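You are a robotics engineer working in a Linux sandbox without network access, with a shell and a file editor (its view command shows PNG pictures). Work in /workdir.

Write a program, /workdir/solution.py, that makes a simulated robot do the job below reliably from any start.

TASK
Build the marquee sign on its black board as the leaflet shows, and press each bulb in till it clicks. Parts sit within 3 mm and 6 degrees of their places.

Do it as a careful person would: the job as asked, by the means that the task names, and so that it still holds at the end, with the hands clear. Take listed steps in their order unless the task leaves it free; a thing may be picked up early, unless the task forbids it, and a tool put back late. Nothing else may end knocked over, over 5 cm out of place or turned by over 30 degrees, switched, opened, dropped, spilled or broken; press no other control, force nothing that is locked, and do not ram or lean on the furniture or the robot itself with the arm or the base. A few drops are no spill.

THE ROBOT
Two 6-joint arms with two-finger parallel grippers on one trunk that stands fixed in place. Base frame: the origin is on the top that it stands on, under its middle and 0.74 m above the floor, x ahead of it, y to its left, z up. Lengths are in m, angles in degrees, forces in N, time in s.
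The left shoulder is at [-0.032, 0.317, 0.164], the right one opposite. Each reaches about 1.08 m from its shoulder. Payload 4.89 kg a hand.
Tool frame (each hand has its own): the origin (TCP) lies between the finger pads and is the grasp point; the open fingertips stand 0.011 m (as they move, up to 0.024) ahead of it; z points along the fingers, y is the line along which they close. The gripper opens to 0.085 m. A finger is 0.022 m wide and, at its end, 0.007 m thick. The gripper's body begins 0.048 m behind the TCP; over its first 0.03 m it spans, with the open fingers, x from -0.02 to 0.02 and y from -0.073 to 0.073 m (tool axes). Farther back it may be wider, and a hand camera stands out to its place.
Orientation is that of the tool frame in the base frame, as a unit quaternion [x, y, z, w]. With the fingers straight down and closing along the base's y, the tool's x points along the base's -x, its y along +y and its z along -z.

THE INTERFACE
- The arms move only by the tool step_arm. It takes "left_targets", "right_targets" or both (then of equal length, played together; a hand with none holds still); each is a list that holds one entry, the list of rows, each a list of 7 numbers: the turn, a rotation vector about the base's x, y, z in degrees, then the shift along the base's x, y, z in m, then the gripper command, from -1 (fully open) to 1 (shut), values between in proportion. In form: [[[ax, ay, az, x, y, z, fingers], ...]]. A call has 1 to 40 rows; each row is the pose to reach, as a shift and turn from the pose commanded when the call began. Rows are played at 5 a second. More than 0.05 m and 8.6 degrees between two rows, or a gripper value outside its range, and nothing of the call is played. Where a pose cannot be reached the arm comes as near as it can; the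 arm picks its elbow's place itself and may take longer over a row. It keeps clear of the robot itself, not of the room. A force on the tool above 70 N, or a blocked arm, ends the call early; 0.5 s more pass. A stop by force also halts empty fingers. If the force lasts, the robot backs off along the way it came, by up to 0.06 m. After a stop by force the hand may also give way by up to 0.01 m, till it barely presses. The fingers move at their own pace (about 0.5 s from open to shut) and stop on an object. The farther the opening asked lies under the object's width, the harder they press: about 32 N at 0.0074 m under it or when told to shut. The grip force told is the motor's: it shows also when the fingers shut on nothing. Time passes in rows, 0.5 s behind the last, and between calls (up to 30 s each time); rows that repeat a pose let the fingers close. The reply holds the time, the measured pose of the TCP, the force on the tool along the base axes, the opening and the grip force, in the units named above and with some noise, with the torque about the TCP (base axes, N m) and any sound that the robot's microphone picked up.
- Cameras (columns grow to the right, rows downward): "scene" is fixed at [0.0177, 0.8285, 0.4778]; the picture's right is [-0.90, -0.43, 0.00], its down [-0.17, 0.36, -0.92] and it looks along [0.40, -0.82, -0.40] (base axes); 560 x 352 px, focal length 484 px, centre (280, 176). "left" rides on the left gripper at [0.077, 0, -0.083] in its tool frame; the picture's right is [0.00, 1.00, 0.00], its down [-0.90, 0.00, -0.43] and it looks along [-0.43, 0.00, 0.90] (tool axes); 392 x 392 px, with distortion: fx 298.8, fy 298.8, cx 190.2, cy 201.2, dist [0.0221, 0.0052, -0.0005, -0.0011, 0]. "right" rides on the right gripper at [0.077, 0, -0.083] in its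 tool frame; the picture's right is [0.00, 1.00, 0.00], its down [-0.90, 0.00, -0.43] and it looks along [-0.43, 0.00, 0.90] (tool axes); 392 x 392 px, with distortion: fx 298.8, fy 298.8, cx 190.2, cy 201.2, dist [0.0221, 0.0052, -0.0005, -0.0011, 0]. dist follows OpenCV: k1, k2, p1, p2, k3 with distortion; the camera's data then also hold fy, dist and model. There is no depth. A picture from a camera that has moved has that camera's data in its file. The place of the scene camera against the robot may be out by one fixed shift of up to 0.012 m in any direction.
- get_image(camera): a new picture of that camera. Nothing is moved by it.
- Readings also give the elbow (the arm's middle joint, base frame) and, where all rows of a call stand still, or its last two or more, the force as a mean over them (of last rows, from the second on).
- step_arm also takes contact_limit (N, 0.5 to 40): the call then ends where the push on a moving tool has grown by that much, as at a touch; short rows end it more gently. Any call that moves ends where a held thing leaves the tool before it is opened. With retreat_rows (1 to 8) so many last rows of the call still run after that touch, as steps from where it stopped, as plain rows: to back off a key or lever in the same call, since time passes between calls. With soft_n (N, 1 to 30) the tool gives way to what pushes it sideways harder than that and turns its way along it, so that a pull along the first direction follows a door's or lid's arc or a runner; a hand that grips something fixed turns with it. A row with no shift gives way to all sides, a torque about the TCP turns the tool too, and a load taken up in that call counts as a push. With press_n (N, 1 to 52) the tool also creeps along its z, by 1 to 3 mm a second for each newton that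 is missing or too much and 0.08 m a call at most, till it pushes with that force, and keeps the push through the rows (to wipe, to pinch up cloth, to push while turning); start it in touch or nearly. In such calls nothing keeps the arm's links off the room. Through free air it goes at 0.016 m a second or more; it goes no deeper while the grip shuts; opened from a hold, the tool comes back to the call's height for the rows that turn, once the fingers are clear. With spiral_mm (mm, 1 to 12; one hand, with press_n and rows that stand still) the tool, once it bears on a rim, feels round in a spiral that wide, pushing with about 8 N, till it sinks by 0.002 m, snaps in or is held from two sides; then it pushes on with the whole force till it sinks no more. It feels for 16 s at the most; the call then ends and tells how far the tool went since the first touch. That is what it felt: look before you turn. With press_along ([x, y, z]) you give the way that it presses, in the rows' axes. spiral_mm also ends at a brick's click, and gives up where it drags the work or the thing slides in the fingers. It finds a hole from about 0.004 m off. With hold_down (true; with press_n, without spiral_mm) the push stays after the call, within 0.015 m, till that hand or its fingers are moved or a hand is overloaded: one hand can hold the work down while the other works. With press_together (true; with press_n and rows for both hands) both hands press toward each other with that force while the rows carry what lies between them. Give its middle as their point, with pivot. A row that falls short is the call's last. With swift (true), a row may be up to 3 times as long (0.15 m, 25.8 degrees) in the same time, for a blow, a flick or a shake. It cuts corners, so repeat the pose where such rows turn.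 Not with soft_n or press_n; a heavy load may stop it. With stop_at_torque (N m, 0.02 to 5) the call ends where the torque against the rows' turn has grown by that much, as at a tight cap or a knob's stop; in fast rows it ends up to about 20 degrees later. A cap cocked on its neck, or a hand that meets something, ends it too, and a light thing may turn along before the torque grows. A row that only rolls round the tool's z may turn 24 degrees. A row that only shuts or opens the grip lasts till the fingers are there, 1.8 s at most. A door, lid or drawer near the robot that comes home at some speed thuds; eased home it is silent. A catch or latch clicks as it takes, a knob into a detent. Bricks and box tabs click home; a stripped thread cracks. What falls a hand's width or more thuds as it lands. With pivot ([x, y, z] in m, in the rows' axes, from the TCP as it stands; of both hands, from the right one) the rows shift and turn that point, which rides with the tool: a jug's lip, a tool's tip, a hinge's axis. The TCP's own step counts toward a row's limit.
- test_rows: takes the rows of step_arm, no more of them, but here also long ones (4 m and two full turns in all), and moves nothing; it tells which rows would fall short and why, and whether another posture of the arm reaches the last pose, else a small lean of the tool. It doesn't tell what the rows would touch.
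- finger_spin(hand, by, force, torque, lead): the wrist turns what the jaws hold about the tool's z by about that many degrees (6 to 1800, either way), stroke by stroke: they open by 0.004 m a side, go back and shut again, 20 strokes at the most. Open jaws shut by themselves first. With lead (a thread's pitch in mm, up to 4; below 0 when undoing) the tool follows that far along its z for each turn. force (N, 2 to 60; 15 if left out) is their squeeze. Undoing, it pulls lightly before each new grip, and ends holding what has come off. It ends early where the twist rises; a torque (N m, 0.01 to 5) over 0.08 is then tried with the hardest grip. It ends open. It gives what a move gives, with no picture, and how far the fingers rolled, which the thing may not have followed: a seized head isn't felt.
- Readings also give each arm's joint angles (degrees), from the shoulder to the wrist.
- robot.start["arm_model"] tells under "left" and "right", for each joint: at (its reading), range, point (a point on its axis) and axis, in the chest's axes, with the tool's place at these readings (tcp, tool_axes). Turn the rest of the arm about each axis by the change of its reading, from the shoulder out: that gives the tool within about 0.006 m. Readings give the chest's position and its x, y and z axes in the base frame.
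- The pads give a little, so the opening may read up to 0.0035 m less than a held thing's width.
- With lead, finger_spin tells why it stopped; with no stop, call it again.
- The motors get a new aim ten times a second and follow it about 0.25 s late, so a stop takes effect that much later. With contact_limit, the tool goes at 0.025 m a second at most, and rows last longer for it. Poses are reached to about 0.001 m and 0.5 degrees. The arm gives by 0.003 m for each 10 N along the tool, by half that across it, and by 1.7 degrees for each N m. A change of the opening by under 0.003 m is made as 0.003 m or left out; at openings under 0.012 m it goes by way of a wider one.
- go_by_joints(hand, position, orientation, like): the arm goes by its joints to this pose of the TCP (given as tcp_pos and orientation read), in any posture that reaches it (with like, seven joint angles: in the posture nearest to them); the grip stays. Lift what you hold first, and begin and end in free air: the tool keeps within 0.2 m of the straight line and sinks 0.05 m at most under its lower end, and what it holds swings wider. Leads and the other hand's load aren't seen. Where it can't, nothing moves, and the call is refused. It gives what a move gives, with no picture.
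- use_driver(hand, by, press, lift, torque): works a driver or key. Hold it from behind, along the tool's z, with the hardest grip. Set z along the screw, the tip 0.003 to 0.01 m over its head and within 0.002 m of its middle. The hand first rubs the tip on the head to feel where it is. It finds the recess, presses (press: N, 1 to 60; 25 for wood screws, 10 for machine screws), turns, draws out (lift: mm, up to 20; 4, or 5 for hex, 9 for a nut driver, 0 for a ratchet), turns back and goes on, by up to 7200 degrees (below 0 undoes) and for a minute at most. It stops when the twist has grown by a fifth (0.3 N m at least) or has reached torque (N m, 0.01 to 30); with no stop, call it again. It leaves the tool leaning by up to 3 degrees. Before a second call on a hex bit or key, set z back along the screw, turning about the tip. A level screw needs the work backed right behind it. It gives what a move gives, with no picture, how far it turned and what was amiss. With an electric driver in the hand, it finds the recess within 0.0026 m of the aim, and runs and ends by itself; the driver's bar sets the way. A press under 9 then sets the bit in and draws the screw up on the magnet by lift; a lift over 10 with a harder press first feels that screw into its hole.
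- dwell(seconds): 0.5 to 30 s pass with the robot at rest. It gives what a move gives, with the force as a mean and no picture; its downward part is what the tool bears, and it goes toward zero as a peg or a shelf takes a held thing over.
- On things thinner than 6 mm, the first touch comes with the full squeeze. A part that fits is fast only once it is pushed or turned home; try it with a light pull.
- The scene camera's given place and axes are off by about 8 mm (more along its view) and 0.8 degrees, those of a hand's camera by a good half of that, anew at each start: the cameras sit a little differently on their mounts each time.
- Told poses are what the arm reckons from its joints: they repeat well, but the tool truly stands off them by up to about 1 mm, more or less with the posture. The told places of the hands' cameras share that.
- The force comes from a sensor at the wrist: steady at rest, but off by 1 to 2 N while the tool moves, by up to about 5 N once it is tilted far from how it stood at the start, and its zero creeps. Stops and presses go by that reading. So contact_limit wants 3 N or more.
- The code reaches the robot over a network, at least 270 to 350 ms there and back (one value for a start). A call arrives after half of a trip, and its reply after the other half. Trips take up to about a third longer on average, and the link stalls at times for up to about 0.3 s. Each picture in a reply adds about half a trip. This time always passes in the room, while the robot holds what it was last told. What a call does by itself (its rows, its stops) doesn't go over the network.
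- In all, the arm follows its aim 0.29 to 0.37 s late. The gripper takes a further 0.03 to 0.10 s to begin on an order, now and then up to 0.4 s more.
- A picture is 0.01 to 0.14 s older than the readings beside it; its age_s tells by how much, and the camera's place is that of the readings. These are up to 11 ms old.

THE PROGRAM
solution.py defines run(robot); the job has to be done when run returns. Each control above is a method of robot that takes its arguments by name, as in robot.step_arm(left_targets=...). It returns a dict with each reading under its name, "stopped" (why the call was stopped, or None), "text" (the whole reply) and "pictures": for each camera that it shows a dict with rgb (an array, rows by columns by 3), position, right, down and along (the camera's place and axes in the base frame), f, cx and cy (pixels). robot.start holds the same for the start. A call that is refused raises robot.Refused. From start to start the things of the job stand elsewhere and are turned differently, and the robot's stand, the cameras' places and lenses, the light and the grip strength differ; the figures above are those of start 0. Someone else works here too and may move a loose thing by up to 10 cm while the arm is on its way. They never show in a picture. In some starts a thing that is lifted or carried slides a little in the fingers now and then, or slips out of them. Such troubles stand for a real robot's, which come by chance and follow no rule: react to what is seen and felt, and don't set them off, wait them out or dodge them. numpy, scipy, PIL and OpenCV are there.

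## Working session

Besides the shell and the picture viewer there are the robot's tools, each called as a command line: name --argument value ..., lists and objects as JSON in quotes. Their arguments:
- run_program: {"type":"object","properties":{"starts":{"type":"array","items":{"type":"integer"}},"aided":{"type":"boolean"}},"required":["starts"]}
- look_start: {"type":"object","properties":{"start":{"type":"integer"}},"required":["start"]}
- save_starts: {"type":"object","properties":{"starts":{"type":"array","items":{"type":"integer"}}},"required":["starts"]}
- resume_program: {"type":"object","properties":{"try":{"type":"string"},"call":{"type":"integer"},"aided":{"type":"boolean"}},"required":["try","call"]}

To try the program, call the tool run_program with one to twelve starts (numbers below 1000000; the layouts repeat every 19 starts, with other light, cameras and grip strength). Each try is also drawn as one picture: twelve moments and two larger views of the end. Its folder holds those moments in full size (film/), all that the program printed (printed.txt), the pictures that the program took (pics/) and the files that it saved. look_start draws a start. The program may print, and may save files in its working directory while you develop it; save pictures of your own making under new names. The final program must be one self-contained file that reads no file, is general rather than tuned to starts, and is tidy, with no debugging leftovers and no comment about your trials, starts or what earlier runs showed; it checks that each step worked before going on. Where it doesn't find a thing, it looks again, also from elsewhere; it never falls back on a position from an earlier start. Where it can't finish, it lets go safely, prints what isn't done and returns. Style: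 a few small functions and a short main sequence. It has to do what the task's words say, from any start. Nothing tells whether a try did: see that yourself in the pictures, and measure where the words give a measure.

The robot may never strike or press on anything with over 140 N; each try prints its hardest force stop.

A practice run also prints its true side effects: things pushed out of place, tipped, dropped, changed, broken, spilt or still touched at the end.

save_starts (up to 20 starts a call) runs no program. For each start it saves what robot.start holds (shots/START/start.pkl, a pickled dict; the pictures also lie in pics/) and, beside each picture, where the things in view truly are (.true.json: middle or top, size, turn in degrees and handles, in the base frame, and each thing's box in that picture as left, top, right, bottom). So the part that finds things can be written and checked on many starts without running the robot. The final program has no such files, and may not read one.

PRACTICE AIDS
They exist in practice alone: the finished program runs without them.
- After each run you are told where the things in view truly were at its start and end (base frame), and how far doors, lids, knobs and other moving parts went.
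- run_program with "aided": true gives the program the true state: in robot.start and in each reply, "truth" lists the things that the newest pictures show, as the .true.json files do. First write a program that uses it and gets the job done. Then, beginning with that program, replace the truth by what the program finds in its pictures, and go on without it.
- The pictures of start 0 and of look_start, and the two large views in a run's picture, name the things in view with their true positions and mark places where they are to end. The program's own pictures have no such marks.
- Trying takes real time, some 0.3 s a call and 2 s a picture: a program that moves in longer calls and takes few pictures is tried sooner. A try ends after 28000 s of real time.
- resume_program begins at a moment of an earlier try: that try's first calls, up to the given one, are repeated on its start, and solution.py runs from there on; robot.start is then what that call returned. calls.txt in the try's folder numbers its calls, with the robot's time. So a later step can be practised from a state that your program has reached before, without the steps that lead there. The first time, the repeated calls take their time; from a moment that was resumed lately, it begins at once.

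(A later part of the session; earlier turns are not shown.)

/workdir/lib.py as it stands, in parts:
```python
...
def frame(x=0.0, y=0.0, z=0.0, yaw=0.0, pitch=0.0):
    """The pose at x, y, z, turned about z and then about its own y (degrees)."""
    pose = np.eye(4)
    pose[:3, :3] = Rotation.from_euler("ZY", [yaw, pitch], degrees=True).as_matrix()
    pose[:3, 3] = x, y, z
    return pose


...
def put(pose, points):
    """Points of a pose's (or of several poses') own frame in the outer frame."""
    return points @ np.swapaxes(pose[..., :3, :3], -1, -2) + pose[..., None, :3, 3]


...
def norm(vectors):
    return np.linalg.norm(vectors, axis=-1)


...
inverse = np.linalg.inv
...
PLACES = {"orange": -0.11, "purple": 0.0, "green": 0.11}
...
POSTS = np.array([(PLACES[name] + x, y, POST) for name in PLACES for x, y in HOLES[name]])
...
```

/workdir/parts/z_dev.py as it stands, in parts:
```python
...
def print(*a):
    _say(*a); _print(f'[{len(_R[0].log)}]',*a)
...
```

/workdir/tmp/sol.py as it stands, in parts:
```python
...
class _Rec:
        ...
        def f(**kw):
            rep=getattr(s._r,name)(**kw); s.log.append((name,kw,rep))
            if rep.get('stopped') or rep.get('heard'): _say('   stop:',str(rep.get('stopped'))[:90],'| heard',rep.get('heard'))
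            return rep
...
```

View /workdir/tmp/v.png

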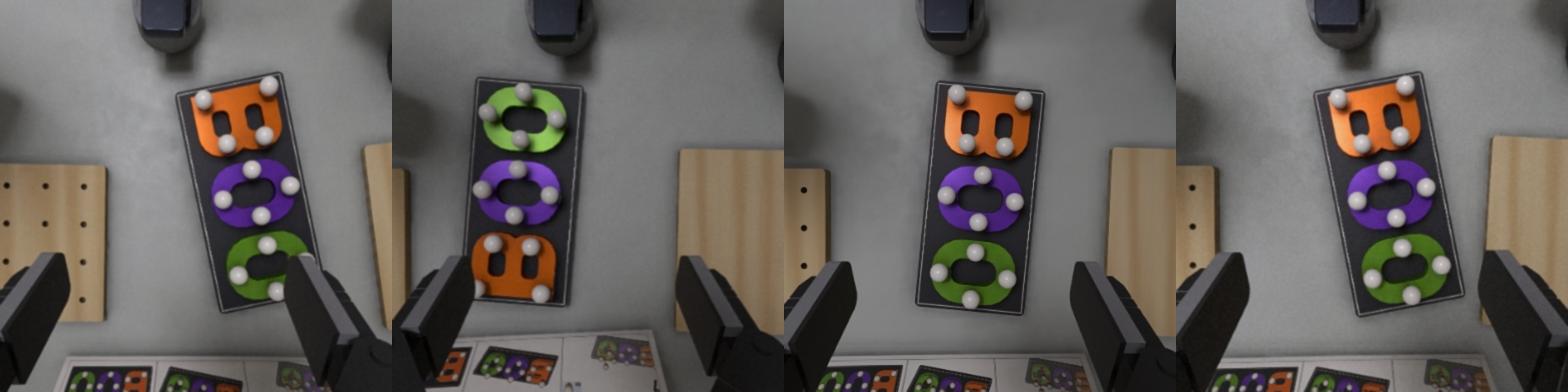

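```bash
cd /workdir; python3 - <<'E'
from lib import *
D={5002:((.269,.092,164),[(.375,.062),(.269,.092),(.164,.123)],[(.35,.097),(.237,.101),(.394,.007),(.256,.046),(.335,.045),(.302,.083),(.196,.114),(.132,.132),(.42,.098),(.283,.139),(.15,.076),(.177,.17)]),
5003:((.301,.044,167),[(.407,.02),(.3,.044),(.193,.068)],[(.226,.061),(.183,.021),(.43,-.033),(.451,.058),(.369,.001),(.381,.054),(.161,.076),(.268,.052),(.333,.037),(.29,-.003),(.204,.116),(.311,.092)]),
5005:((.35,.07,-90),[(.35,.18),(.35,.07),(.35,-.041)],[(.35,.037),(.397,.214),(.35,.104),(.302,.07),(.377,.147),(.35,-.007),(.399,-.04),(.302,-.04),(.303,.213),(.35,-.073),(.399,.07),(.323,.147)]),
5007:((.35,.07,-90),[(.351,.18),(.35,.07),(.35,-.04)],[(.301,-.04),(.399,-.04),(.397,.214),(.35,-.073),(.377,.147),(.302,.07),(.399,.07),(.303,.214),(.35,.104),(.35,-.006),(.35,.037),(.323,.147)]),
5008:((.35,.02,-90),[(.35,.13),(.35,.02),(.35,-.09)],[(.399,-.09),(.35,.054),(.397,.164),(.323,.097),(.377,.097),(.399,.02),(.35,-.123),(.35,-.056),(.302,.02),(.35,-.013),(.302,-.09),(.303,.164)]),
5010:((.261,-.013,21),[(.159,-.053),(.261,-.013),(.364,.027)],[(.145,-.109),(.18,-.016),(.11,-.022),(.23,-.025),(.346,.072),(.381,-.018),(.332,.015),(.243,.032),(.292,-.001),(.395,.039),(.2,-.066),(.279,-.058)])}
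for s,(B,L,U) in D.items():
    inv=inverse(frame(B[0],B[1],0,B[2])); f=lambda P:put(inv,np.c_[P,np.zeros(len(P))])[:,:2]
    ue=norm(f(U)[:,None]-POSTS[:,:2]); print(s,(norm(f(L)-[(x,0) for x in PLACES.values()]).max()*1e3).round(1),(ue.min(1).max()*1e3).round(1),len(set(ue.argmin(1))))
E
cmp solution.py runs/033_start5001/solution.py && echo "final file = tested file"; grep -c "truth\|pickle\|open(" solution.py
```

```text
5002 1.0 1.1 12
5003 1.4 1.2 12
5005 1.0 0.5 12
5007 1.0 0.5 12
5008 0.0 0.5 12
5010 0.9 1.5 12
final file = tested file
0
```

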